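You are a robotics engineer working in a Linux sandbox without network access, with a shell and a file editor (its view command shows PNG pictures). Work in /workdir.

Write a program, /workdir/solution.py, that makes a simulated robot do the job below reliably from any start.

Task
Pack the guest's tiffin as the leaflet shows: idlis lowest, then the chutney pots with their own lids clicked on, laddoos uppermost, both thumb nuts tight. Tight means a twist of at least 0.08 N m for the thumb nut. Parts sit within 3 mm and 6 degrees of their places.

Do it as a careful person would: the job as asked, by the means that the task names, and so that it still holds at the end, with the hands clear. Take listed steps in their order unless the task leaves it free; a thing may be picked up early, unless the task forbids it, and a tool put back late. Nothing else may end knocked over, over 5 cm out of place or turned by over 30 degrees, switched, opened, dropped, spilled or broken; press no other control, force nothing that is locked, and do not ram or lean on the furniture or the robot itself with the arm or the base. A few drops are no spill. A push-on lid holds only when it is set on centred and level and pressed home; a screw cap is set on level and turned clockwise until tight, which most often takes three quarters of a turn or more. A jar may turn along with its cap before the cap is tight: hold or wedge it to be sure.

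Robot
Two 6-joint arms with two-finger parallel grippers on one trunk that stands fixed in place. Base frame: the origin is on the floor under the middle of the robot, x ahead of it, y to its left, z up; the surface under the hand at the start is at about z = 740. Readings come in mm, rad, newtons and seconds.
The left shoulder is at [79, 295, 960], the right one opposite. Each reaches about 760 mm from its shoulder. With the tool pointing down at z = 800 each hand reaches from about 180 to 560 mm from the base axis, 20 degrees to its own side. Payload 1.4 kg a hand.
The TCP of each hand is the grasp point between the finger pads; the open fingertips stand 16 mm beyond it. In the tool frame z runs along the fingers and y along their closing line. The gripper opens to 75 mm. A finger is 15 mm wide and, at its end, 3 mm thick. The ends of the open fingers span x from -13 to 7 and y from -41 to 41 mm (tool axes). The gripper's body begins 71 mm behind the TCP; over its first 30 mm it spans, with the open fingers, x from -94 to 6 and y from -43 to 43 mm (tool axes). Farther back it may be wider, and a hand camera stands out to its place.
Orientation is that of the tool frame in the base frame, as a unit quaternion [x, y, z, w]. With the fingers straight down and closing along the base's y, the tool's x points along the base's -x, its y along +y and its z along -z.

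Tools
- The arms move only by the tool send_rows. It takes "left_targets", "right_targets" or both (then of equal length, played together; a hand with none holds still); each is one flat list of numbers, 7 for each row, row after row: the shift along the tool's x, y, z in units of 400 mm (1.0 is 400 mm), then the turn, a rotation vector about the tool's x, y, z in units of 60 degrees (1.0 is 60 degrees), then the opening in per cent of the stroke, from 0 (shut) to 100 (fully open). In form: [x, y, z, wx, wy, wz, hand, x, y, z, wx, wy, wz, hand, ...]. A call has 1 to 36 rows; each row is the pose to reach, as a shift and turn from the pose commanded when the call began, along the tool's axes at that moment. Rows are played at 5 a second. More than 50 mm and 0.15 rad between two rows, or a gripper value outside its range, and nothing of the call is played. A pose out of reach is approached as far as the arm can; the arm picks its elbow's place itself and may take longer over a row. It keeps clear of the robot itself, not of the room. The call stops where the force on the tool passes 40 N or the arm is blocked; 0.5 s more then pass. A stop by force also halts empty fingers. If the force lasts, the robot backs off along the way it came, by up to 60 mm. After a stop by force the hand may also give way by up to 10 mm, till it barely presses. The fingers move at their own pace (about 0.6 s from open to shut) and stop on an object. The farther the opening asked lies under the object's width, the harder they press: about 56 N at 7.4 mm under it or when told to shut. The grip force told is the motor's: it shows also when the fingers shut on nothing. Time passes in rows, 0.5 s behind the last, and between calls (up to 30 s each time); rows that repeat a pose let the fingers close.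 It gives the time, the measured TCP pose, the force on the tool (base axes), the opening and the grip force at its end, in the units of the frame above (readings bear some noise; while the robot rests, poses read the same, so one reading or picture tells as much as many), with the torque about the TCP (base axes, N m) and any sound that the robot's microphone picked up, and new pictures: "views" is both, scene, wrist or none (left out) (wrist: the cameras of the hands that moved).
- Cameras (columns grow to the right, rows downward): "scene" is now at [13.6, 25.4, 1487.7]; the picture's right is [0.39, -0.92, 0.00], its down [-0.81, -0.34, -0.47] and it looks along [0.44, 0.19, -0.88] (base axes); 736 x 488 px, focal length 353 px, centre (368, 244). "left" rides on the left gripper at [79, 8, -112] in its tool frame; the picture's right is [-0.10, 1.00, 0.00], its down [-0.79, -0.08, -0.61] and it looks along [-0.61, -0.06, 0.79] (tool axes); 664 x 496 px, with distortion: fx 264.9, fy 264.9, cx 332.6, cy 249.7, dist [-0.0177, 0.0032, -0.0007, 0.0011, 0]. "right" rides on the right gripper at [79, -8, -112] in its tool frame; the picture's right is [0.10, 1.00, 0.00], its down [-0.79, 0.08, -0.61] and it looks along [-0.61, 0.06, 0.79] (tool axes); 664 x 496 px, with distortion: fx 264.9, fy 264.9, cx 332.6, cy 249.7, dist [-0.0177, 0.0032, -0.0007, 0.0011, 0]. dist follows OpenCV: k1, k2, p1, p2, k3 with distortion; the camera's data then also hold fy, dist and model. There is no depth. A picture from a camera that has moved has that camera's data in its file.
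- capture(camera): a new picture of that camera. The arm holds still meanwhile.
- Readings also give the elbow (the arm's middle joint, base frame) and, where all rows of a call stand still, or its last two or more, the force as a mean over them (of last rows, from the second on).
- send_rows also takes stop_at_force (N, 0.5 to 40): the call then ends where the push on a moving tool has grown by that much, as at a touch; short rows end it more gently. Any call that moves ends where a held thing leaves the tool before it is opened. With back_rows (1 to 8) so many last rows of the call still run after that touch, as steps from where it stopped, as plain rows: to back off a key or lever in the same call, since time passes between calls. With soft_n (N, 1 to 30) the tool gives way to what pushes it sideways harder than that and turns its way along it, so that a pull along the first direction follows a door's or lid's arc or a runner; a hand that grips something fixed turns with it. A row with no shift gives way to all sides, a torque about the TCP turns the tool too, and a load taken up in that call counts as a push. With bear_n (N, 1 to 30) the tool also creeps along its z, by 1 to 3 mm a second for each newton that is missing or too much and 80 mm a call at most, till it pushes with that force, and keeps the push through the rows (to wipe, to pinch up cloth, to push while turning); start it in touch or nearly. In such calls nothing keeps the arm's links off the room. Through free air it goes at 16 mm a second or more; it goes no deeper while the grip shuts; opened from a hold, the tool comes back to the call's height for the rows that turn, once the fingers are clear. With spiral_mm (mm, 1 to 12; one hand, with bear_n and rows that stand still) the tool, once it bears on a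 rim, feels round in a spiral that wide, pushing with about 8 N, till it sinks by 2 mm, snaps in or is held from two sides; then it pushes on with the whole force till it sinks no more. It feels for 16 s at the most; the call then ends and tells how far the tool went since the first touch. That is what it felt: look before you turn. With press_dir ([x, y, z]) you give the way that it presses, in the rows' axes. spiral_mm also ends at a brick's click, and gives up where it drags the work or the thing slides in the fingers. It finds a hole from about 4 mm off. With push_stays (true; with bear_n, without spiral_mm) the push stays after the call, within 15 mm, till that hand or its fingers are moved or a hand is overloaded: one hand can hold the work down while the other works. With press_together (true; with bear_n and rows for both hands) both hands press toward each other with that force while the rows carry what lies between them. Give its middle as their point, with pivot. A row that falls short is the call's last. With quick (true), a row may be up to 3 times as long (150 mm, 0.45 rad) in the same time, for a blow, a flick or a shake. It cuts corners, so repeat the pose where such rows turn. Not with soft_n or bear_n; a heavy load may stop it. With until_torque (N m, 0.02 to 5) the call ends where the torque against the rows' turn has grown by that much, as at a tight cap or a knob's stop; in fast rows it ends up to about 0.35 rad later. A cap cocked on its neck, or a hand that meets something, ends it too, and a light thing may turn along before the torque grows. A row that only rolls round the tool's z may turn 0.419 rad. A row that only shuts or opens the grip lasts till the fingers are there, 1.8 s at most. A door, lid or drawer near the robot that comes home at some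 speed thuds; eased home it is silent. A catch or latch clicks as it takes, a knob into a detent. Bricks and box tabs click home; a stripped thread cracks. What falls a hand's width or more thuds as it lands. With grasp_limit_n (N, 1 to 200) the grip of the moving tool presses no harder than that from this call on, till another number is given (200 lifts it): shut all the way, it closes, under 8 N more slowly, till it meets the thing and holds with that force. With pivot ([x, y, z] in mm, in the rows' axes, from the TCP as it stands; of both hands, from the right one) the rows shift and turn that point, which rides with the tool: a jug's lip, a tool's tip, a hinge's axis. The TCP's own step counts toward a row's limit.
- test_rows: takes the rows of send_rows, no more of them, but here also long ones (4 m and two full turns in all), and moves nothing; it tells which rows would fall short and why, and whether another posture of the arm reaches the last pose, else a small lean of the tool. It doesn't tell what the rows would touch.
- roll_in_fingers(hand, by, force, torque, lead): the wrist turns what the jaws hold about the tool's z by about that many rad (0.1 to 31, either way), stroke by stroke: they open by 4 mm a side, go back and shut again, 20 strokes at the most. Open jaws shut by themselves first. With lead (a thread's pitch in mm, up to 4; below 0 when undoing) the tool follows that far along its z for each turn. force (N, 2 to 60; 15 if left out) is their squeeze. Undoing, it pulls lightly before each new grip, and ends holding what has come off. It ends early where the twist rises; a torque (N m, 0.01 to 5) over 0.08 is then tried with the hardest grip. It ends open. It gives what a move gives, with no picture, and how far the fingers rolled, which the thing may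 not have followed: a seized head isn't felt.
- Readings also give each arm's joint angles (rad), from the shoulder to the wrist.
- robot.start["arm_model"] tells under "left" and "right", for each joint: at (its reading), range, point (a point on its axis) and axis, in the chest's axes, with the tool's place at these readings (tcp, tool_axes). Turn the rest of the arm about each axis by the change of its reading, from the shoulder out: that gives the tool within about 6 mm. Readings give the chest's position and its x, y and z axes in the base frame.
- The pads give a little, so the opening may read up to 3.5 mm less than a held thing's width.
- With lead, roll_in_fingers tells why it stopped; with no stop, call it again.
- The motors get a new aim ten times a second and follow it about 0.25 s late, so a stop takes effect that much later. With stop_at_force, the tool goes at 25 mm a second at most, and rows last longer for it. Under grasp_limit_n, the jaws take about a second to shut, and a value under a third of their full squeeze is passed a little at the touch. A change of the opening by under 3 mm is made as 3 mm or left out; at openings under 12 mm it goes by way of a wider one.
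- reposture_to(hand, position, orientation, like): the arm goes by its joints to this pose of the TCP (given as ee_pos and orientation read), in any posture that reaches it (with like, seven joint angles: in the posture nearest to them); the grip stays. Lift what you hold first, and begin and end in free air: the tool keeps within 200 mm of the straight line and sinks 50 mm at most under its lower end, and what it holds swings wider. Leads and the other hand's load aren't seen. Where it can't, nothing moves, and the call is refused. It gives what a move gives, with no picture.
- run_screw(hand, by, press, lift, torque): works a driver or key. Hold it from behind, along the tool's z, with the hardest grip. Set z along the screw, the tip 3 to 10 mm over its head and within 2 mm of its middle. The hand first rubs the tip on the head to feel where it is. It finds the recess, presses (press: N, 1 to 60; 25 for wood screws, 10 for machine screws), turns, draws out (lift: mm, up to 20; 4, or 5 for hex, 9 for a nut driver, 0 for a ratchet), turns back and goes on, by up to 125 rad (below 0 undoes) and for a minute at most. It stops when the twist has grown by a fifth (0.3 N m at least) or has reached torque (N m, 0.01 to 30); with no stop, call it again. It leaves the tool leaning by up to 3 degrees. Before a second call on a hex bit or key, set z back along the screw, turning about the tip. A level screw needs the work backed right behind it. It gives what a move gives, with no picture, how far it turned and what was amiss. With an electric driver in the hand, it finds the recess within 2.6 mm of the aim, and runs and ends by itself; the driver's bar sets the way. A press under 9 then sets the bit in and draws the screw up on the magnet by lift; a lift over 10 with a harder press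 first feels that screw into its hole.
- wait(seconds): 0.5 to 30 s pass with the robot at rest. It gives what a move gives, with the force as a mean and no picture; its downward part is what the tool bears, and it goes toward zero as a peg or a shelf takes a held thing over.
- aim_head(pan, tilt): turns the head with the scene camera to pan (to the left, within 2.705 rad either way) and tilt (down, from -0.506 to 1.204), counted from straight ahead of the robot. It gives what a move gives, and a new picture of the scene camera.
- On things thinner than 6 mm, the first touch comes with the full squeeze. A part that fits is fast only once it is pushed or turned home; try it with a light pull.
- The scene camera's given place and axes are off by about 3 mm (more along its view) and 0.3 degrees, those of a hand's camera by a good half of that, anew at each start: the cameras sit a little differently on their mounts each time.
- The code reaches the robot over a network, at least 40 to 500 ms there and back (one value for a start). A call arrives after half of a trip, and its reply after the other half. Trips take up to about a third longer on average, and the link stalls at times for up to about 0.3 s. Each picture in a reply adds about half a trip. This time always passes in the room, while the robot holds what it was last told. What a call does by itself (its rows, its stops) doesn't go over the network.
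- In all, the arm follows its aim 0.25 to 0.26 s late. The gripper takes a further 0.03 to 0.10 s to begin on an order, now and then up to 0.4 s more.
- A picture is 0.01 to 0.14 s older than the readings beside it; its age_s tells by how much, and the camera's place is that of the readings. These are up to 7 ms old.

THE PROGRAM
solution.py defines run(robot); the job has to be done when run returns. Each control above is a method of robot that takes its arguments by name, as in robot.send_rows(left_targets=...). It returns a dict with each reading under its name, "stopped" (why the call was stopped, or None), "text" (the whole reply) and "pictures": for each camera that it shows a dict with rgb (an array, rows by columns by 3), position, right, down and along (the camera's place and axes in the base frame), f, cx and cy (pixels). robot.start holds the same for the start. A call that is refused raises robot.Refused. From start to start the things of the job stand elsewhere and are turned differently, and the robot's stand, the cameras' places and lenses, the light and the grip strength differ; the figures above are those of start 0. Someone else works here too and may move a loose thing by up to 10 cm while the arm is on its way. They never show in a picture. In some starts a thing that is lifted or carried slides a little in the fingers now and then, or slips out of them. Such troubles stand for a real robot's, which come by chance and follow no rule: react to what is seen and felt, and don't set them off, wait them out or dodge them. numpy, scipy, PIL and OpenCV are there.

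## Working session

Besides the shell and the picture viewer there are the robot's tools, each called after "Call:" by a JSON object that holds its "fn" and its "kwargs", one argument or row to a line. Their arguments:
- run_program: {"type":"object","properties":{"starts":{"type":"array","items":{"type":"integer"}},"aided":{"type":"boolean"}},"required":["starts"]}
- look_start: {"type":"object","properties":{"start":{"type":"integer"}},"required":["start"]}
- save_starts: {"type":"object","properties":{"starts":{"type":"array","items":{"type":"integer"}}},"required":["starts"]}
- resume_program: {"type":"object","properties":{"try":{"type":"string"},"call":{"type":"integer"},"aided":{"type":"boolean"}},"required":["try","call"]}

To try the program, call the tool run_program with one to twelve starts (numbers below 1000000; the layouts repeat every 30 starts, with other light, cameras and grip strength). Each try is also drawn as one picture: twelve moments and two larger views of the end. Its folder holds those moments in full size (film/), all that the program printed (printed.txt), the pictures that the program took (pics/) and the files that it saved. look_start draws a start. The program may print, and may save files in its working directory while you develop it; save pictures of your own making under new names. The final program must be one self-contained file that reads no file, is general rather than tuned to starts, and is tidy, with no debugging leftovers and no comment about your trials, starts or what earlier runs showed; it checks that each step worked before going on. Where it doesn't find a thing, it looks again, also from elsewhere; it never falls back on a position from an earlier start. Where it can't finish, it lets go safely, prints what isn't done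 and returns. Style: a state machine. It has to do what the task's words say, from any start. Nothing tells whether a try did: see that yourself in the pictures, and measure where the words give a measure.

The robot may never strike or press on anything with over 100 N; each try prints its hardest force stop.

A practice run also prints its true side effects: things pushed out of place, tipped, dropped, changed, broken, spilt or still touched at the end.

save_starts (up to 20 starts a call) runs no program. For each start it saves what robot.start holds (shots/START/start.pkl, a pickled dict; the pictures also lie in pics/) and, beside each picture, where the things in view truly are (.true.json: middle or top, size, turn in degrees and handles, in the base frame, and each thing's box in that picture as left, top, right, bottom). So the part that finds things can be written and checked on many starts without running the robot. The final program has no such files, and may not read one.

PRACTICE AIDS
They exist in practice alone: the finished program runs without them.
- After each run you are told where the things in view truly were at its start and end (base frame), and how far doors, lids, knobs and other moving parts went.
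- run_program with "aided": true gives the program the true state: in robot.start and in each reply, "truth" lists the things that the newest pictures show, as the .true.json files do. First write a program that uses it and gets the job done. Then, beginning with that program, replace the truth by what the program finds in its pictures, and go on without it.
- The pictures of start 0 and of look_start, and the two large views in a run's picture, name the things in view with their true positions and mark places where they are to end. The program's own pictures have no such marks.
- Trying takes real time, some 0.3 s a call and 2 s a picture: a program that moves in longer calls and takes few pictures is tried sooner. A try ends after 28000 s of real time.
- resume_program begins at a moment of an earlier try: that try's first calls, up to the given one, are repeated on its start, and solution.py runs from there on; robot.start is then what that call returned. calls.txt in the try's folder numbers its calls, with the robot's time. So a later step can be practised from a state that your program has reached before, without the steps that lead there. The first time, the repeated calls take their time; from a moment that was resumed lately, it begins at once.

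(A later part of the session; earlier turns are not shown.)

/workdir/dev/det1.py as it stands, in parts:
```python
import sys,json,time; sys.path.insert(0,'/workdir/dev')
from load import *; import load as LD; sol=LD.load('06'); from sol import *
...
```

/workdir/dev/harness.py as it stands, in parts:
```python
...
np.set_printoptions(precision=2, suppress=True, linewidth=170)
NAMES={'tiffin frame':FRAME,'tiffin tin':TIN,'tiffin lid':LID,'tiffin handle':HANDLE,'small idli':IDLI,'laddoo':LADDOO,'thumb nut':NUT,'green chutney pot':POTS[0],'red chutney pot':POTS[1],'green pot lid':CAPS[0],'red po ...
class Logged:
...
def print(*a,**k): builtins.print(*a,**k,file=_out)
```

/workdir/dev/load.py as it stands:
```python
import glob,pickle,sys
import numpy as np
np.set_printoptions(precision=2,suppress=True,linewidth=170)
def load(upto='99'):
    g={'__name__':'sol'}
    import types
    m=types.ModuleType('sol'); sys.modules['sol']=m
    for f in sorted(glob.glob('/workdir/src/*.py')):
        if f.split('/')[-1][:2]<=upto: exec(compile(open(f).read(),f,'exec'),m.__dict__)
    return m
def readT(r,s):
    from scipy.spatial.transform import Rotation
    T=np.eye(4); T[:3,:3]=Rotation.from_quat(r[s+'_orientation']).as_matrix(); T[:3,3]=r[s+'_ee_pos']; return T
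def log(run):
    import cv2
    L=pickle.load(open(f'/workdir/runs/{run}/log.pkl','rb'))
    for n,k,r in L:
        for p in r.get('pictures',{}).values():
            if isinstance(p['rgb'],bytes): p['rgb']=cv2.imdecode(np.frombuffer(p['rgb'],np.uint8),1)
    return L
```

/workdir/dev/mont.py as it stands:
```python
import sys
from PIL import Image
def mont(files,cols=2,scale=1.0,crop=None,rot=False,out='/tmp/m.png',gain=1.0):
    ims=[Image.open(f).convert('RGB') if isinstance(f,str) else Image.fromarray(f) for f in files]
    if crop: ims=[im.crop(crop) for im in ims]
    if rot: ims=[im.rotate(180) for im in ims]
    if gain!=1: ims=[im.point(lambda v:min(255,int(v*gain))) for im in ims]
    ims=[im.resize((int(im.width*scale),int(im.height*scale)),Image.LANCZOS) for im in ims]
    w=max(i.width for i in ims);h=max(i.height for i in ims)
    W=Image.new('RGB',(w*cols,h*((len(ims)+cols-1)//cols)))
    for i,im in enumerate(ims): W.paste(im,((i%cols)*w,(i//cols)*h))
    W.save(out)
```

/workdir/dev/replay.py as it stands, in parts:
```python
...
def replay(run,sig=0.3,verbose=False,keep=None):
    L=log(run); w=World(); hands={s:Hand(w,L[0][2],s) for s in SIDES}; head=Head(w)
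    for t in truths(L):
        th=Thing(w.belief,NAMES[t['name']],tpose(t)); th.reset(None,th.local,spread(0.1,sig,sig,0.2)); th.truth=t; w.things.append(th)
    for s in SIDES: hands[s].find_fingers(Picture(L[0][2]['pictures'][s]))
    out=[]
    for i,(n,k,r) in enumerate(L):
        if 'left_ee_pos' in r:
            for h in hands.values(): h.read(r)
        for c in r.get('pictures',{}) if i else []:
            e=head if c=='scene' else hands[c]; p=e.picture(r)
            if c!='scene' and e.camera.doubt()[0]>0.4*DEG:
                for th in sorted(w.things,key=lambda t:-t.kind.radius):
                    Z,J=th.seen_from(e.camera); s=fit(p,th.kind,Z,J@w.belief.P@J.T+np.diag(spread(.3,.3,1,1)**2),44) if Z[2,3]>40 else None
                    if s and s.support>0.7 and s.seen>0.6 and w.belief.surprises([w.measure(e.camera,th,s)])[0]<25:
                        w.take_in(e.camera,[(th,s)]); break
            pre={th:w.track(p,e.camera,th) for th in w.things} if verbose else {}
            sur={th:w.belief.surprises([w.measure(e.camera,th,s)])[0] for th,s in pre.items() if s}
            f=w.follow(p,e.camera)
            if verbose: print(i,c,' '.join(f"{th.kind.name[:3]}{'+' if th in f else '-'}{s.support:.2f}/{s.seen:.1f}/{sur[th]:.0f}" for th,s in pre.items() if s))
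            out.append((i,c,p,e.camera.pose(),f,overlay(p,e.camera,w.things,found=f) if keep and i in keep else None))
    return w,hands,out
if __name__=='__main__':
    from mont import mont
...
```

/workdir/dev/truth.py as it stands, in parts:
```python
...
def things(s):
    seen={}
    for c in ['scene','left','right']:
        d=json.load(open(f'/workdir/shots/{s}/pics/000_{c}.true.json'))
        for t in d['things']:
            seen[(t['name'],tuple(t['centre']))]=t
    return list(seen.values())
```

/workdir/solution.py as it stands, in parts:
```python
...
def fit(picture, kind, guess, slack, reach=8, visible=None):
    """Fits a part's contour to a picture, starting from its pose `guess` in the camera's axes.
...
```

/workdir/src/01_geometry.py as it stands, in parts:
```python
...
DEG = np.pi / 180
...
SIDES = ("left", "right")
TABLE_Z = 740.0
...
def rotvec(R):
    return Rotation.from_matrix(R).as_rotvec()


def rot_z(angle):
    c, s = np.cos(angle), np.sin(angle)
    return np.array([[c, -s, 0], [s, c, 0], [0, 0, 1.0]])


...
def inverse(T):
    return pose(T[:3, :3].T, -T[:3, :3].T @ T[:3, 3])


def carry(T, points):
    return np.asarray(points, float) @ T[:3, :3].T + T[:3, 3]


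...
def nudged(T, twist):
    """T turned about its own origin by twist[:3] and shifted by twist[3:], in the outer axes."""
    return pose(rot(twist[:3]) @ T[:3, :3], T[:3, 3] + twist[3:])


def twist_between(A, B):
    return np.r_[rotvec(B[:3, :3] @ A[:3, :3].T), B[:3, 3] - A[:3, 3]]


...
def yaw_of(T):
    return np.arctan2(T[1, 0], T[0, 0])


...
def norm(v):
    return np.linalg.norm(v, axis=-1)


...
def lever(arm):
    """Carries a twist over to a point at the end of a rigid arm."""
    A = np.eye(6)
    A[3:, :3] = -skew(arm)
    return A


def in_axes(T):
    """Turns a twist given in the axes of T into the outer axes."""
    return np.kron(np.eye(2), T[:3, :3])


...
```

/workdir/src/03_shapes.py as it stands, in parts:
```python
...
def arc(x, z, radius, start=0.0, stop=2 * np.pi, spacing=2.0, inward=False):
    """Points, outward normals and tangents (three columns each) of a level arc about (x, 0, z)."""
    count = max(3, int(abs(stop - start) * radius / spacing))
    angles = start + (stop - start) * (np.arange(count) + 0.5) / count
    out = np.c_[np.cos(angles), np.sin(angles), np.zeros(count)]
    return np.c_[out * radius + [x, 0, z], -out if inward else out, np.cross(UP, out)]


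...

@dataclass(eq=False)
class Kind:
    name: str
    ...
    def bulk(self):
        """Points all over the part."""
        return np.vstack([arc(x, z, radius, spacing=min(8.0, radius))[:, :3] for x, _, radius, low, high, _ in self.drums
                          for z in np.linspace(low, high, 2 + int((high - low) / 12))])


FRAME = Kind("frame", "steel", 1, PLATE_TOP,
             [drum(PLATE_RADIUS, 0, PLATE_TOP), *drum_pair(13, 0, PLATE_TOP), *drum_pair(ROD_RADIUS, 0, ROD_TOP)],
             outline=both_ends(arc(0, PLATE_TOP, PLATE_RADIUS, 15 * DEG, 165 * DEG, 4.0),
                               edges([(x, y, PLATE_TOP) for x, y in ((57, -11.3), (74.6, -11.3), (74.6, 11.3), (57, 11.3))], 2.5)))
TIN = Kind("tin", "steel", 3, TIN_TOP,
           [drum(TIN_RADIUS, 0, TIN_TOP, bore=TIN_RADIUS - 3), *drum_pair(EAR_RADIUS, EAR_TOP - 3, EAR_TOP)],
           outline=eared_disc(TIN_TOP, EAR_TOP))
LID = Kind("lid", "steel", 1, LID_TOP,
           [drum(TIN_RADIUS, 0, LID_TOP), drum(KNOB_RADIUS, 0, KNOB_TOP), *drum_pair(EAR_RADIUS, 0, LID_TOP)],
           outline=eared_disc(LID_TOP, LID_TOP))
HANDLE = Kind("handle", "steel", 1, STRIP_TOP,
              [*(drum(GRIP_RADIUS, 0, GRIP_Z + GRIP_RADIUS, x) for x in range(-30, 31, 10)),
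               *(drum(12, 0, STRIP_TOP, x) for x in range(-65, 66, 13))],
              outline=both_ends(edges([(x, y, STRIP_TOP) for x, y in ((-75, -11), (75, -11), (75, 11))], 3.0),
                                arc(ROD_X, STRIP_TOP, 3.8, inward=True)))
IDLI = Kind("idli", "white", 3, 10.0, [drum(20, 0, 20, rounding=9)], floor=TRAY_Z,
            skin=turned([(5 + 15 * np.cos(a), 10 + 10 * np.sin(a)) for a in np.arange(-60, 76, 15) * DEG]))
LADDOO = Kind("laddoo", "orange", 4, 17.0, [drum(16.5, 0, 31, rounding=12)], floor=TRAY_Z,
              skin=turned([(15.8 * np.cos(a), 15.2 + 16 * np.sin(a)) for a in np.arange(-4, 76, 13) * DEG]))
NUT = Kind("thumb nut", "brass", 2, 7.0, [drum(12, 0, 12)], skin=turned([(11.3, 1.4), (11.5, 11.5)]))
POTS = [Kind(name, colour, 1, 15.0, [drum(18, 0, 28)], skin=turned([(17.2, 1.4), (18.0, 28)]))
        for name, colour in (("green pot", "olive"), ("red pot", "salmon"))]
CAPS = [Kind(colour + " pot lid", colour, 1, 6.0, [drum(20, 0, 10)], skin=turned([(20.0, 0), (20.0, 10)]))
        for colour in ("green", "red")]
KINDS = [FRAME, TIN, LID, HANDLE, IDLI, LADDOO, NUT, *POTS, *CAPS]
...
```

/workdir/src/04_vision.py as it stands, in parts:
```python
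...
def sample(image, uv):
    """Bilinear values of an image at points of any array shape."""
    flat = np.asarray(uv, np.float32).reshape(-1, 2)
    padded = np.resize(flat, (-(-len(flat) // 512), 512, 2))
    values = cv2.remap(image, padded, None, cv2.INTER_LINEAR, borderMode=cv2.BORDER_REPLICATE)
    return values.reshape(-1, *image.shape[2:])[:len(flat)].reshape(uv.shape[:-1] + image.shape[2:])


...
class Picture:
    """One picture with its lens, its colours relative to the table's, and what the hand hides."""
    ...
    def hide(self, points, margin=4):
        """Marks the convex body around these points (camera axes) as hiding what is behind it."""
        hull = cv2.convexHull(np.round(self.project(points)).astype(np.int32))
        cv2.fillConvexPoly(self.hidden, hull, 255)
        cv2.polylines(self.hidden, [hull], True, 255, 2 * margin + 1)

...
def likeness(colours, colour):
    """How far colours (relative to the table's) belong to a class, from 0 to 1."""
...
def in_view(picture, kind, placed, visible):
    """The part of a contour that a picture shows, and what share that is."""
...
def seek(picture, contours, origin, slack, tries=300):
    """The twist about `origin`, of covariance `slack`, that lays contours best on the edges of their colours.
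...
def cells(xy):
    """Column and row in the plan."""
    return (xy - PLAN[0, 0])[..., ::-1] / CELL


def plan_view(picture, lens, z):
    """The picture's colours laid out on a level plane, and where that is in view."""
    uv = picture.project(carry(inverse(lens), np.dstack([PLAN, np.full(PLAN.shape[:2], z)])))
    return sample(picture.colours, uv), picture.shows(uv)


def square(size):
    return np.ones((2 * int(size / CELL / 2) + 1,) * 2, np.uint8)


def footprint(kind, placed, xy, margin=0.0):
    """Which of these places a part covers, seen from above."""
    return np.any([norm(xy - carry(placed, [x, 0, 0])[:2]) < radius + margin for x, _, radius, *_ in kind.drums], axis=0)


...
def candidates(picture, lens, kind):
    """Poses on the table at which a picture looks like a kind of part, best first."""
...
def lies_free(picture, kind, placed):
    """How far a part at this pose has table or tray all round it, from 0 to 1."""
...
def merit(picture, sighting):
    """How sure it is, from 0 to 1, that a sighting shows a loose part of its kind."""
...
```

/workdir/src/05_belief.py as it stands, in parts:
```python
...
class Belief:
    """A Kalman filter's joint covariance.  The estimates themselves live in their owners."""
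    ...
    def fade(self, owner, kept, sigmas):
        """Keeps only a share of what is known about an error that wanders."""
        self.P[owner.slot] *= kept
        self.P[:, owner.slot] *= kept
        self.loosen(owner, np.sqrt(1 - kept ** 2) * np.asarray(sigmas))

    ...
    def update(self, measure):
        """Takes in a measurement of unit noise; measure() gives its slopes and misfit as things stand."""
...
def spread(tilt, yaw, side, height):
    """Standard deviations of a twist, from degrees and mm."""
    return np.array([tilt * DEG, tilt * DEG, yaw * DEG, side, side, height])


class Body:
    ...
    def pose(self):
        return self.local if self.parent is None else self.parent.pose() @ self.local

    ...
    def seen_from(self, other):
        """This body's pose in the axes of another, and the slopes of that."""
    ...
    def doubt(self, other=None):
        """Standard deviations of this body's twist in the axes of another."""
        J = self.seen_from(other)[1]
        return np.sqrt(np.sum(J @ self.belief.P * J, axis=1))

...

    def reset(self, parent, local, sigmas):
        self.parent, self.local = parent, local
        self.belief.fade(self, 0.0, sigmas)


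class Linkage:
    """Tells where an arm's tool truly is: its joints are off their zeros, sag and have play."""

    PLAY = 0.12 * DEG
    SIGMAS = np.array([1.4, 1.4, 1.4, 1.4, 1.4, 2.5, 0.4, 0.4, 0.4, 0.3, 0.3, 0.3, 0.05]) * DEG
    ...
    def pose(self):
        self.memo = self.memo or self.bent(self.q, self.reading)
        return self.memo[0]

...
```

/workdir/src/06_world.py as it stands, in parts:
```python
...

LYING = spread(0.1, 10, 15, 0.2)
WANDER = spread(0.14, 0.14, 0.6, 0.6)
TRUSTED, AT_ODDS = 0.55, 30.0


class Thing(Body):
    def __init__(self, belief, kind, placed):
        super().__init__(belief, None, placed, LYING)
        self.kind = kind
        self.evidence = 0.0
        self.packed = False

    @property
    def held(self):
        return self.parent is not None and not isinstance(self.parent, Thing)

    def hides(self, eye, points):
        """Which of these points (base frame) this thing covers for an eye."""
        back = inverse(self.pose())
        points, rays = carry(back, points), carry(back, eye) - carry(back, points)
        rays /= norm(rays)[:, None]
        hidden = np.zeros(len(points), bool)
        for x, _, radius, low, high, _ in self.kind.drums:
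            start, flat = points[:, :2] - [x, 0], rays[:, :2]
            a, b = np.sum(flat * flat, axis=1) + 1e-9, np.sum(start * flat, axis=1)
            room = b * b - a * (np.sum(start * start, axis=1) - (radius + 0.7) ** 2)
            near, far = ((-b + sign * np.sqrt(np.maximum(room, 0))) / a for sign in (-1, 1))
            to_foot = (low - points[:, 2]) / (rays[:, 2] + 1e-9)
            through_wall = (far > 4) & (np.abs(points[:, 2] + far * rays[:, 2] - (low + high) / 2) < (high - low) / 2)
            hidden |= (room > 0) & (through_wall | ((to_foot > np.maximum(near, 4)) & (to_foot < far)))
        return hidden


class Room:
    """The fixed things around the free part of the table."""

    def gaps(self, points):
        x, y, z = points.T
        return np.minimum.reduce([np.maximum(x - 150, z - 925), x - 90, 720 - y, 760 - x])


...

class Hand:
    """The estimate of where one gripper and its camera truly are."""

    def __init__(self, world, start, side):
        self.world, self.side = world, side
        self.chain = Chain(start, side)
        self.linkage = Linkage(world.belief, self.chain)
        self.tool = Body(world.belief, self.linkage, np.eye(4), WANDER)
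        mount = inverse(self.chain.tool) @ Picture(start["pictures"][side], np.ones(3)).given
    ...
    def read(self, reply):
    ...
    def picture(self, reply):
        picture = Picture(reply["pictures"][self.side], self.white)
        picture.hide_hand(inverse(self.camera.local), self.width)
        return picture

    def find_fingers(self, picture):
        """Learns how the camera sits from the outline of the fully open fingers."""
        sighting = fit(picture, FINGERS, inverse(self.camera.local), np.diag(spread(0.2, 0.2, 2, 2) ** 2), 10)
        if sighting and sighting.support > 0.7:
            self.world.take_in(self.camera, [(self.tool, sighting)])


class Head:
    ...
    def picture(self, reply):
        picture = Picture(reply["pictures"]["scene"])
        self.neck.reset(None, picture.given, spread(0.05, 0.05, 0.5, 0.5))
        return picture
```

```bash
cd /workdir && python3 - <<'EOF'
s=open('src/05_belief.py').read()
s=s.replace('''    def reset(self, parent, local, sigmas):
        self.parent, self.local = parent, local
        self.belief.fade(self, 0.0, sigmas)
''','''    def reset(self, parent, local, sigmas):
        self.parent, self.local = parent, local
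        self.belief.fade(self, 0.0, sigmas)

    def loosen(self, sigmas, pivot):
        """Allows for a turn about a point (parent's axes), and for a shift."""
        root = lever(self.local[:3, 3] - pivot) * sigmas
        self.belief.P[self.slot, self.slot] += root @ root.T
''')
open('src/05_belief.py','w').write(s)

s=open('src/06_world.py').read()
a=s.index('LYING ='); b=s.index('class Hand:')
s=s[:a]+'''LYING = spread(0.1, 10, 15, 0.2)
WANDER = spread(0.14, 0.14, 0.6, 0.6)
TRUSTED, SURE, AT_ODDS = 0.55, 0.75, 30.0


class Thing(Body):
    def __init__(self, belief, kind):
        super().__init__(belief, None, np.eye(4), LYING)
        self.kind = kind
        self.doubted = False    # it was not seen where it should have been

    @property
    def held(self):
        return self.parent is not None and not isinstance(self.parent, Thing)

    @property
    def loose(self):
        return self.parent is None

    def hides(self, eye, points):
        """Which of these points (base frame) this thing covers for an eye above them."""
        back = inverse(self.pose())
        points, rays = carry(back, points), carry(back, eye) - carry(back, points)
        rays /= norm(rays)[:, None]
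        z, climb = points[:, 2], rays[:, 2]
        hidden = np.zeros(len(points), bool)
        for x, bore, radius, low, high, rounding in self.kind.drums:
            start, flat = points[:, :2] - [x, 0], rays[:, :2]
            a, b = np.sum(flat * flat, axis=1) + 1e-9, np.sum(start * flat, axis=1)
            room = b * b - a * (np.sum(start * start, axis=1) - (radius + 0.7 - 0.15 * rounding) ** 2)
            near, far = ((-b + sign * np.sqrt(np.maximum(room, 0))) / a for sign in (-1, 1))
            entry = np.where((norm(start) < bore) & (z > low), far, np.maximum(near, 4))
            hidden |= (room > 0) & (far > 4) & (z + entry * climb < high - 0.2 * rounding) & (z + far * climb > low)
        return hidden


def opened(mask, size):
    """What remains of a region of the plan when all that is narrower than `size` is taken away."""
    return cv2.morphologyEx(mask.astype(np.uint8), cv2.MORPH_OPEN, square(size)) > 0


def distance_to(mask):
    """The distance from a region of the plan, negative within it."""
    outside, inside = (cv2.distanceTransform(m.astype(np.uint8), cv2.DIST_L2, 5) for m in (~mask, mask))
    return np.clip(CELL * (outside - inside), -200, 200)


def hull_of(xy):
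    mask = np.zeros(PLAN.shape[:2], np.uint8)
    if len(xy):
        cv2.fillConvexPoly(mask, cv2.convexHull(np.round(cells(xy)).astype(np.int32)), 1)
    return mask > 0


class Room:
    """The fixed things on and around the table, as the head sees them.

    Large pale things (walls, leaflets) count as tall and may lean away; others count as low.
    """

    def __init__(self):
        self.bare, self.green, self.pale = np.zeros((3, *PLAN.shape[:2]), bool)
        self.tall, self.low, self.tray = np.full((3, *PLAN.shape[:2]), 200, np.float32)
        self.front, self.eye = PLAN[0, 0, 0], None

    def take_in(self, picture, lens):
        colours, shown = plan_view(picture, lens, TABLE_Z + 5)
        self.bare |= shown & (likeness(colours, "table") > 0.5) & (colours.mean(axis=2) > 40)
        self.green |= shown & (likeness(colours, "tray") > 0.5)
        self.pale |= shown & (colours[..., 2] > 1.07 * colours[..., 0]) & (colours.mean(axis=2) > 60)
        self.eye = lens[:3, 3]

    def work_out(self, things):
        """Makes the maps of distances, leaving out what the known things hide."""
        for thing in things:
            for drum_ in thing.kind.drums:
                points = carry(thing.pose(), skin_of([drum_], 8.0))
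                shadow = self.eye + (points - self.eye) * (self.eye[2] - TABLE_Z) / (self.eye[2] - points[:, 2:])
                self.bare |= hull_of(np.vstack([points, shadow])[:, :2])
        _, labels, stats, _ = cv2.connectedComponentsWithStats(opened(self.green, 8).astype(np.uint8))
        tray = hull_of(PLAN[(labels > 0) & (stats[labels, cv2.CC_STAT_AREA] * CELL ** 2 > 8000)])
        solid = ~opened(self.bare, 10) & (distance_to(tray) > 12)
        share = (~solid).mean(axis=1)
        first = np.argmax(share > 0.6 * share.max())
        solid[:first + 8] = opened(solid, 60)[first + 8]
        solid = opened(solid, 20)
        tall = opened(solid & ~opened(~self.pale, 45), 110)
        self.front = PLAN[first, 0, 0]
        self.tall, self.low, self.tray = distance_to(tall), distance_to(solid), distance_to(tray)

    def gaps(self, points):
        """How far points are from the robot's stand, from the fixed things and from the tray's rim."""
        x, y, z = points.T
        height, at = z - TABLE_Z, cells(points[:, :2])
        return np.minimum.reduce([np.maximum(x - 150, z - 925), x - 90,
                                  sample(self.tall, cells(np.c_[x - 0.6 * height, y])) + 8,
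                                  np.maximum(sample(self.low, at) + 0.3 * height, height - 110),
                                  np.maximum(np.abs(sample(self.tray, at) + 4) - 4, height - 10)])

    def free(self, points):
        """How far within the bare table these places lie."""
        at = cells(points[..., :2])
        return np.minimum.reduce([points[..., 0] - self.front, sample(self.low, at), sample(self.tray, at)])


class World:
    """All that is known of the things, and the means to learn more from a picture."""

    def __init__(self):
        self.belief = Belief()
        self.things = []
        self.missing = [Thing(self.belief, kind) for kind in KINDS for _ in range(kind.count)]
        self.room = Room()

    def of_kind(self, kind):
        return [thing for thing in self.things if thing.kind is kind]

    def lose(self, thing):
        self.things.remove(thing)
        self.missing.append(thing)
        thing.reset(None, thing.pose(), LYING)

    def measure(self, camera, body, sighting):
        placed, J = body.seen_from(camera)
        return sighting.root @ J, sighting.pull - sighting.root @ twist_between(sighting.placed, placed)

    def take_in(self, camera, pairs):
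        """Updates the belief with pairs of a body and its sighting."""
        def measure():
            slopes, misfits = zip(*(self.measure(camera, *pair) for pair in pairs))
            return np.vstack(slopes), np.concatenate(misfits)
        if pairs:
            self.belief.update(measure)

    def in_plain_view(self, camera, kind, placed, things):
        """A test for points (camera axes) of a part at this pose: that none of these things covers them."""
        lens = camera.pose()
        way = placed[:3, 3] - lens[:3, 3]
        between = [other for other in things if norm(np.cross(other.pose()[:3, 3] - lens[:3, 3], way)) / norm(way)
                   < other.kind.radius + kind.radius + other.kind.height + kind.height]

        def visible(points):
            points = carry(lens, points)
            return ~np.any([np.zeros(len(points), bool)] + [other.hides(lens[:3, 3], points) for other in between], axis=0)
        return visible

    def uncovered(self, camera, thing):
        others = [other for other in self.things if other is not thing or thing.kind.skin is None]
        return self.in_plain_view(camera, thing.kind, thing.pose(), others)

    def slack(self, camera, thing, leeway):
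        """A thing's pose in a camera's axes, and generously how far it may be off."""
        placed, J = thing.seen_from(camera)
        root = in_axes(inverse(camera.pose())) * leeway
        return placed, 2 * J @ self.belief.P @ J.T + root @ root.T

    def orient(self, picture, camera):
        """Finds how a camera that is not yet calibrated looks at the known things."""
        contours = []
        for thing in self.things:
            placed = thing.seen_from(camera)[0]
            if 60 < placed[2, 3] and norm(placed[:3, 3]) < 520:
                points, _, normals, seen = in_view(picture, thing.kind, placed, None)
                some = slice(None, None, 1 + len(points) // 24)
                if seen > 0.5:
                    contours.append((thing.kind.colour, carry(placed, points[some]), normals[some]))
        if contours:
            J = in_axes(camera.pose()).T @ camera.slopes()
            return seek(picture, contours, np.zeros(3), 1.5 * J @ self.belief.P @ J.T, 700)
        return np.zeros(6)

    def follow(self, picture, camera, leeway=spread(0.3, 0.5, 1.0, 1.0)):
        """Refines all things that a picture shows; gives the sightings that agree with each other."""
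        lost_bearings = norm(camera.doubt()[:3]) > 1.2 * DEG
        turned_by = nudged(np.eye(4), self.orient(picture, camera)) if lost_bearings else np.eye(4)
        found, expected = {}, []
        for thing in self.things:
            placed, slack = self.slack(camera, thing, leeway)
            if lost_bearings:
                placed, slack = turned_by @ placed, np.diag(spread(1.5, 1.5, 5, 5) ** 2)
            visible = None if lost_bearings else self.uncovered(camera, thing)
            sighting = fit(picture, thing.kind, placed, slack, visible)
            if sighting and sighting.support > TRUSTED and sighting.seen > 0.25 and sighting.fill > 0.25:
                found[thing] = sighting
            elif placed[2, 3] > 40 and in_view(picture, thing.kind, placed, visible)[3] > 0.7:
                expected.append(thing)
        while found:
            surprises = self.belief.surprises([self.measure(camera, *pair) for pair in found.items()])
            if max(surprises) < AT_ODDS:
                break
            expected.append(list(found)[np.argmax(surprises)])
            del found[expected[-1]]
        if lost_bearings and len(found) < max(3, len(expected)):
            return {}
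        self.take_in(camera, list(found.items()))
        for thing in [*found, *expected]:
            thing.doubted = thing not in found
        return found

    def discover(self, picture, camera, wanted, least=SURE):
        """Looks all over a picture for things that are missing or are not where they were."""
        lens, wanted, found = camera.pose(), list(wanted), {}
        root = in_axes(inverse(lens)) * spread(0.4, 8, 5, 3)

        def lying_at(placed):
            return [thing for thing in self.things if not thing.held and footprint(thing.kind, thing.pose(), placed[:2, 3], 5)]

        others = [thing for thing in self.things if thing not in wanted]
        sightings = []
        for kind in [kind for kind in KINDS if any(thing.kind is kind for thing in wanted)]:
            for placed in candidates(picture, lens, kind):
                if not set(lying_at(placed)) & set(others) and lies_free(picture, kind, inverse(lens) @ placed) > 0.4:
                    sightings.append(fit(picture, kind, inverse(lens) @ placed, root @ root.T,
                                         self.in_plain_view(camera, kind, placed, others)))
        for sighting in sorted(filter(None, sightings), key=lambda s: -merit(picture, s)):
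            placed = lens @ sighting.placed
            placed = pose(rot_z(yaw_of(placed)), [*placed[:2, 3], sighting.kind.floor])
            ofkind = [thing for thing in wanted if thing.kind is sighting.kind]
            if merit(picture, sighting) < least or not ofkind or not set(lying_at(placed)) <= set(wanted):
                continue
            thing = min(ofkind, key=lambda t: 150.0 if t in self.missing else norm(t.pose()[:3, 3] - placed[:3, 3]))
            for other in lying_at(placed):
                self.lose(other)
            if thing in self.missing:
                self.missing.remove(thing)
                self.things.append(thing)
            wanted.remove(thing)
            thing.reset(None, placed, LYING)
            thing.doubted, found[thing] = False, sighting
            self.take_in(camera, [(thing, sighting)])
        return found

    def unaccounted(self):
        return self.missing + [thing for thing in self.things if thing.doubted and thing.loose]


'''+s[b:]
s=s.replace("np.diag(spread(0.2, 0.2, 2, 2) ** 2), 10)","np.diag(spread(0.2, 0.2, 2, 2) ** 2))")
open('src/06_world.py','w').write(s)

s=open('src/03_shapes.py').read()
s=s.replace('''@dataclass(eq=False)
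class Kind:''','''def skin_of(drums, margin=0.0):
    """Points all over the walls of such solids."""
    return np.vstack([arc(x, z, radius + margin, spacing=min(8.0, radius))[:, :3] for x, _, radius, low, high, _ in drums
                      for z in np.linspace(low, high, 2 + int((high - low) / 12))])


@dataclass(eq=False)
class Kind:''')
a=s.index('        """Points all over the part."""'); b=s.index('FRAME = Kind')
s=s[:a]+'        return skin_of(self.drums)\n\n\n'+s[b:]
open('src/03_shapes.py','w').write(s)
EOF
cat > dev/rep2.py <<'EOF'
# unaided replay of a survey log
import sys,time; sys.path.insert(0,'/workdir/dev')
from load import *; import load as LD; sol=LD.load('06'); from sol import *
from mont import mont
NAMES={'tiffin frame':FRAME,'tiffin tin':TIN,'tiffin lid':LID,'tiffin handle':HANDLE,'small idli':IDLI,'laddoo':LADDOO,'thumb nut':NUT,'green chutney pot':POTS[0],'red chutney pot':POTS[1],'green pot lid':CAPS[0],'red pot lid':CAPS[1]}
def roomimg(w):
    r=w.room; im=np.dstack([(r.tall<0)*200+(r.low<0)*55,(r.tray<0)*200+r.bare*55,(r.low<0)*200]).astype(np.uint8)
    for t in w.things: im[footprint(t.kind,t.pose(),PLAN)]=255
    im[int((r.front-PLAN[0,0,0])/CELL)]=255
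    return im[::-1,::-1].copy()
def replay(run,upto=99,verbose=True):
    L=log(run); w=World(); hands={s:Hand(w,L[0][2],s) for s in SIDES}; head=Head(w)
    for s in SIDES: hands[s].find_fingers(Picture(L[0][2]['pictures'][s]))
    for i,(n,k,r) in enumerate(L[:upto]):
        if 'left_ee_pos' in r:
            for h in hands.values(): h.read(r)
        for c in r.get('pictures',{}) if i else []:
            t=time.time(); e=head if c=='scene' else hands[c]; p=e.picture(r)
            f=w.follow(p,e.camera); t1=time.time(); dbt=[t.kind.name for t in w.things if t.doubted]
            d=w.discover(p,e.camera,w.unaccounted()) if norm(e.camera.doubt()[:3])<1.2*DEG else {}
            if c=='scene': w.room.take_in(p,e.camera.pose())
            if verbose: print(i,c,len(f),'doubt',dbt,'new',[t.kind.name for t in d] if len(d)<8 else len(d),'missing',[t.kind.name for t in w.missing],'%.1f+%.1fs'%(t1-t,time.time()-t1))
        if i==4: w.room.work_out(w.things)
    T=[r['truth'] for n,k,r in L[:upto] if 'truth' in r][-1]
    print(run,'errors',np.array([min([norm(t.pose()[:2,3]-q['centre'][:2]) for t in w.of_kind(NAMES[q['name']])]+[99]) for q in L[0][2]['truth'] if q['name'] in NAMES]).round(1))
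    return w
if __name__=='__main__':
    mont([roomimg(replay(r,26 if r[:3]=='013' else 99)) for r in sys.argv[1:]],cols=2)
EOF
python3 dev/rep2.py 009_start2 009_start7 013_start28 009_start14 | cut -c1-200
```

```text
3 scene 0 doubt [] new 17 missing ['red pot', 'red pot lid'] 0.0+3.2s
4 scene 17 doubt [] new [] missing ['red pot', 'red pot lid'] 0.9+0.2s
5 left 8 doubt [] new [] missing ['red pot', 'red pot lid'] 0.3+0.1s
6 left 1 doubt [] new [] missing ['red pot', 'red pot lid'] 0.1+0.1s
7 left 5 doubt [] new [] missing ['red pot', 'red pot lid'] 0.2+0.1s
8 left 10 doubt [] new [] missing ['red pot', 'red pot lid'] 0.4+0.1s
9 left 11 doubt [] new [] missing ['red pot', 'red pot lid'] 0.4+0.1s
10 left 5 doubt [] new [] missing ['red pot', 'red pot lid'] 0.2+0.1s
11 left 11 doubt [] new ['red pot'] missing ['red pot lid'] 0.5+0.2s
13 left 4 doubt [] new [] missing ['red pot lid'] 0.3+0.1s
16 left 3 doubt [] new [] missing ['red pot lid'] 0.2+0.1s
19 left 1 doubt [] new [] missing ['red pot lid'] 0.1+0.1s
22 left 8 doubt ['green pot'] new ['red pot lid'] missing [] 0.4+0.2s
25 right 11 doubt ['green pot'] new [] missing [] 0.5+0.1s
26 right 6 doubt ['green pot'] new [] missing [] 0.7+0.1s
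27 right 11 doubt ['green pot'] new [] missing [] 0.6+0.1s
28 right 17 doubt [] new [] missing [] 1.0+0.0s
29 right 5 doubt [] new [] missing [] 0.5+0.0s
30 right 6 doubt [] new [] missing [] 0.6+0.0s
32 right 12 doubt [] new [] missing [] 0.6+0.0s
009_start2 errors [5.8 4.2 2.4 4.6 4.9 5.2 7.1 7.6 8.3 6.6 7.  7.5 8.  5.4 8.1 6.1]
3 scene 0 doubt [] new 19 missing [] 0.0+3.2s
4 scene 19 doubt [] new [] missing [] 0.7+0.1s
5 left 10 doubt [] new [] missing [] 0.4+0.0s
6 left 0 doubt ['lid', 'tin'] new ['lid', 'tin'] missing [] 0.2+0.8s
7 left 5 doubt [] new [] missing [] 0.3+0.0s
8 left 14 doubt ['tin'] new ['tin'] missing [] 0.8+0.5s
9 left 11 doubt [] new [] missing [] 0.5+0.0s
10 left 10 doubt [] new [] missing [] 0.4+0.0s
11 left 15 doubt [] new [] missing [] 0.8+0.0s
13 left 5 doubt ['tin'] new ['tin'] missing [] 0.3+0.2s
16 left 2 doubt [] new [] missing [] 0.1+0.0s
19 left 2 doubt [] new [] missing [] 0.1+0.0s
22 left 1 doubt [] new [] missing [] 0.1+0.0s
25 right 11 doubt [] new [] missing [] 0.4+0.0s
26 right 12 doubt [] new [] missing [] 0.4+0.0s
27 right 15 doubt [] new [] missing [] 0.6+0.0s
28 right 16 doubt ['tin'] new ['tin'] missing [] 0.5+0.3s
29 right 12 doubt [] new [] missing [] 0.4+0.0s
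30 right 11 doubt [] new [] missing [] 0.3+0.0s
32 right 5 doubt [] new [] missing [] 0.2+0.0s
35 right 7 doubt [] new [] missing [] 0.2+0.0s
38 right 9 doubt [] new [] missing [] 0.3+0.0s
41 right 8 doubt [] new [] missing [] 0.2+0.0s
44 right 10 doubt ['lid'] new [] missing [] 0.3+0.2s
009_start7 errors [24.9 98.7 32.9 42.3 19.1 26.  24.9 23.8 24.  22.6 21.8 21.1 12.1 18.6 15.5 17.5]
3 scene 0 doubt [] new 19 missing [] 0.0+2.0s
4 scene 19 doubt [] new [] missing [] 0.5+0.0s
6 right 13 doubt [] new [] missing [] 0.4+0.0s
8 right 10 doubt [] new [] missing [] 0.2+0.0s
10 right 11 doubt [] new [] missing [] 0.3+0.0s
12 right 10 doubt [] new [] missing [] 0.3+0.0s
14 right 15 doubt [] new [] missing [] 0.4+0.0s
17 left 8 doubt [] new [] missing [] 0.3+0.0s
19 left 3 doubt [] new [] missing [] 0.2+0.0s
21 left 4 doubt [] new [] missing [] 0.2+0.0s
23 left 8 doubt ['red pot lid'] new [] missing [] 0.3+0.1s
25 left 14 doubt [] new [] missing [] 0.4+0.0s
013_start28 errors [7.4 5.8 5.9 6.5 8.5 5.1 8.7 8.8 8.8 7.6 8.8 9.  9.2 8.6 7.2 6.9]
3 scene 0 doubt [] new 19 missing [] 0.0+2.1s
4 scene 19 doubt [] new [] missing [] 0.5+0.1s
5 left 9 doubt [] new [] missing [] 0.2+0.0s
6 left 2 doubt [] new [] missing [] 0.1+0.0s
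7 left 4 doubt [] new [] missing [] 0.2+0.0s
8 left 14 doubt [] new [] missing [] 0.4+0.0s
9 left 7 doubt ['red pot lid'] new [] missing [] 0.3+0.1s
10 left 11 doubt ['red pot lid'] new [] missing [] 0.3+0.0s
11 left 15 doubt [] new [] missing [] 0.4+0.0s
13 left 6 doubt [] new [] missing [] 0.3+0.0s
16 left 2 doubt [] new [] missing [] 0.1+0.0s
19 left 2 doubt ['green pot'] new [] missing [] 0.1+0.1s
22 left 0 doubt ['green pot'] new [] missing [] 0.1+0.0s
25 right 13 doubt ['lid'] new [] missing [] 0.4+0.2s
26 right 11 doubt ['lid'] new [] missing [] 0.4+0.2s
27 right 12 doubt ['lid'] new [] missing [] 0.4+0.3s
28 right 16 doubt ['lid'] new [] missing [] 0.5+0.3s
29 right 10 doubt [] new [] missing [] 0.3+0.0s
30 right 10 doubt [] new [] missing [] 0.3+0.0s
32 right 7 doubt ['lid'] new [] missing [] 0.3+0.2s
35 right 6 doubt ['lid'] new [] missing [] 0.3+0.2s
38 right 11 doubt ['lid'] new [] missing [] 0.4+0.2s
41 right 9 doubt ['lid'] new [] missing [] 0.3+0.2s
44 right 5 doubt ['lid'] new [] missing [] 0.2+0.2s
009_start14 errors [16.7 15.6 22.1 21.4 27.5 11.6 20.  21.2 21.9 17.6 18.7 19.1 20.3 20.8 18.9 11.9]
```

View /tmp/m.png

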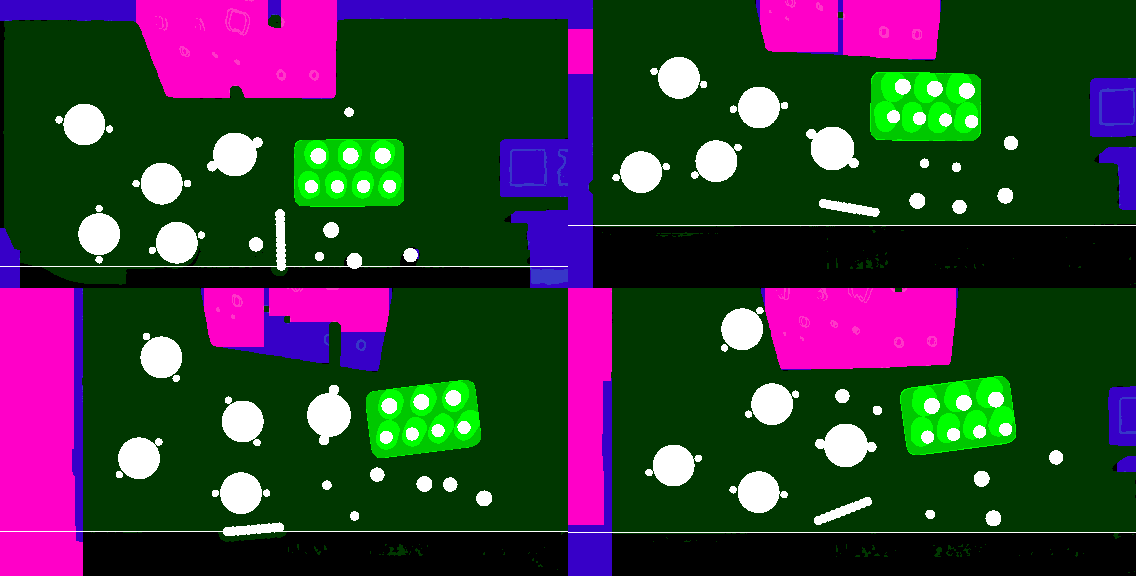

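```bash
cd /workdir && python3 - <<'EOF'
s=open('dev/rep2.py').read()
s=s.replace("if verbose: print(i,c,len(f),","""E=[min([t.pose()[:2,3]-q['centre'][:2] for t in w.of_kind(NAMES[q['name']])],key=norm) for q in L[0][2]['truth'] if q['name'] in NAMES and w.of_kind(NAMES[q['name']])]; E=np.array([e for e in E if norm(e)<45])
            hc=head.camera.local
            if verbose==2: print(i,c,len(f),len(d),'mean',E.mean(0),'sd',E.std(0),'head',rotvec(hc[:3,:3])/DEG,hc[:3,3],'doubt',w.things[0].doubt()[3:], hands[c].linkage.errors[:8]/DEG if c!='scene' else '')
            elif verbose: print(i,c,len(f),""")
s=s.replace("else 99))","else 99,2))")
open('dev/rep2.py','w').write(s)
EOF
python3 dev/rep2.py 009_start14 | cut -c1-220
```

```text
3 scene 0 19 mean [-1.65 -0.72] sd [0.92 1.78] head [-0.06  0.03 -0.05] [-0.1  -0.22  0.55] doubt [2.76 2.65 0.2 ] 
4 scene 19 0 mean [1.04 0.39] sd [0.85 1.72] head [-0.03  0.04  0.03] [ 1.06 -2.16  2.03] doubt [1.65 2.19 0.2 ] 
5 left 9 0 mean [ 1.28 -0.73] sd [0.97 1.82] head [-0.09  0.1   0.15] [ 1.2  -3.37  1.83] doubt [1.49 2.1  0.18] [-2.37 -0.57  0.18 -1.7  -2.07  0.9  -0.18 -0.21]
6 left 2 0 mean [ 3.25 -3.66] sd [1.53 1.84] head [-0.06  0.25  0.27] [ 2.16 -3.94  2.58] doubt [1.39 1.99 0.18] [-0.96 -0.65 -0.13 -1.85 -1.99  2.07 -0.46 -0.26]
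7 left 4 0 mean [ 3.78 -4.52] sd [1.67 1.87] head [-0.03  0.28  0.29] [ 2.53 -3.85  2.66] doubt [1.28 1.86 0.18] [-0.73 -0.9   0.26 -1.97 -1.6   2.25 -0.45 -0.44]
8 left 14 0 mean [ 6.08 -8.15] sd [2.58 2.19] head [-0.06  0.49  0.48] [ 3.16 -5.65  3.22] doubt [1.01 1.65 0.18] [-0.33 -0.26  0.1  -2.13 -1.96  2.46  0.03 -0.51]
9 left 7 0 mean [ 6.94 -9.05] sd [3.11 2.25] head [-0.05  0.55  0.58] [ 3.3  -6.09  3.84] doubt [0.86 1.56 0.18] [-0.23 -0.17  0.03 -2.15 -2.09  2.48  0.16 -0.58]
10 left 11 0 mean [ 7.16 -9.87] sd [3.31 2.3 ] head [-0.06  0.58  0.62] [ 3.74 -6.33  3.93] doubt [0.82 1.51 0.18] [-0.02 -0.1  -0.12 -2.18 -2.11  2.6   0.19 -0.55]
11 left 15 0 mean [  7.62 -11.03] sd [3.46 2.52] head [-0.1   0.64  0.65] [ 3.99 -7.11  3.59] doubt [0.75 1.43 0.17] [ 0.14  0.21 -0.48 -1.97 -2.06  2.7   0.15 -0.63]
13 left 6 0 mean [  7.68 -10.96] sd [3.48 2.53] head [-0.1   0.64  0.66] [ 3.89 -7.16  3.64] doubt [0.74 1.41 0.16] [ 0.15  0.22 -0.27 -2.07 -2.04  2.7   0.13 -0.61]
16 left 2 0 mean [  8.02 -11.38] sd [3.52 2.59] head [-0.1   0.66  0.67] [ 3.92 -7.44  3.64] doubt [0.71 1.4  0.16] [ 0.17  0.17 -0.42 -1.96 -2.03  2.74  0.09 -0.61]
19 left 2 0 mean [  8.02 -11.47] sd [3.52 2.59] head [-0.1   0.67  0.67] [ 3.98 -7.4   3.62] doubt [0.71 1.4  0.16] [ 0.22  0.08 -0.46 -1.89 -2.    2.79  0.07 -0.6 ]
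22 left 0 0 mean [  8.02 -11.47] sd [3.52 2.59] head [-0.1   0.67  0.67] [ 3.98 -7.4   3.62] doubt [0.71 1.4  0.16] [ 0.22  0.08 -0.46 -1.89 -2.    2.79  0.07 -0.6 ]
25 right 13 0 mean [  7.45 -12.11] sd [4.08 2.61] head [-0.06  0.71  0.77] [ 4.01 -6.4   3.8 ] doubt [0.67 1.31 0.15] [-1.81  1.39 -1.99  2.37  1.08 -3.72  0.09  0.14]
26 right 11 0 mean [  7.68 -11.37] sd [3.85 2.48] head [-0.05  0.67  0.73] [ 3.89 -6.36  4.24] doubt [0.66 1.25 0.14] [-1.3   1.06 -1.95  2.35  1.07 -3.35  0.01  0.08]
27 right 12 0 mean [  5.76 -13.66] sd [5.6  2.91] head [-0.03  0.84  1.06] [ 3.51 -4.51  3.79] doubt [0.6  1.14 0.14] [-1.87  0.88 -1.36  1.98  1.42 -3.42 -0.06  0.02]
28 right 16 0 mean [  4.35 -15.74] sd [6.92 3.43] head [-0.05  1.    1.3 ] [ 3.05 -3.6   3.06] doubt [0.52 0.92 0.14] [-1.87  0.8  -0.81  2.36  1.39 -3.2   0.02 -0.55]
29 right 10 0 mean [  4.21 -15.82] sd [7.09 3.47] head [-0.04  1.01  1.33] [ 2.98 -3.41  3.11] doubt [0.52 0.91 0.13] [-1.77  0.62 -0.69  2.3   1.41 -3.11  0.02 -0.51]
30 right 10 0 mean [  4.15 -15.96] sd [7.16 3.5 ] head [-0.05  1.01  1.34] [ 3.04 -3.43  3.02] doubt [0.51 0.88 0.13] [-1.74  0.62 -0.66  2.33  1.47 -3.06  0.01 -0.47]
32 right 7 0 mean [  3.43 -16.73] sd [7.77 3.68] head [-0.06  1.06  1.46] [ 3.12 -3.    3.01] doubt [0.5  0.86 0.13] [-1.67  0.51 -0.61  2.44  1.53 -2.92  0.08 -0.53]
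35 right 6 0 mean [  3.24 -16.72] sd [7.88 3.69] head [-0.06  1.05  1.48] [ 3.22 -2.92  3.21] doubt [0.49 0.83 0.13] [-1.68  0.55 -0.63  2.46  1.49 -2.88  0.06 -0.55]
38 right 11 0 mean [  3.09 -16.86] sd [7.98 3.72] head [-0.07  1.06  1.5 ] [ 3.28 -2.9   3.25] doubt [0.49 0.82 0.13] [-1.7   0.5  -0.58  2.46  1.47 -2.89  0.05 -0.55]
41 right 9 0 mean [  2.96 -17.01] sd [8.08 3.75] head [-0.07  1.07  1.52] [ 3.28 -2.86  3.24] doubt [0.48 0.8  0.13] [-1.71  0.42 -0.54  2.46  1.46 -2.87  0.04 -0.53]
44 right 5 0 mean [  2.83 -17.01] sd [8.18 3.77] head [-0.07  1.07  1.54] [ 3.31 -2.68  3.33] doubt [0.47 0.75 0.13] [-1.72  0.41 -0.49  2.42  1.4  -2.85  0.01 -0.64]
009_start14 errors [16.7 15.6 22.1 21.4 27.5 11.6 20.  21.2 21.9 17.6 18.7 19.1 20.3 20.8 18.9 11.9]
```

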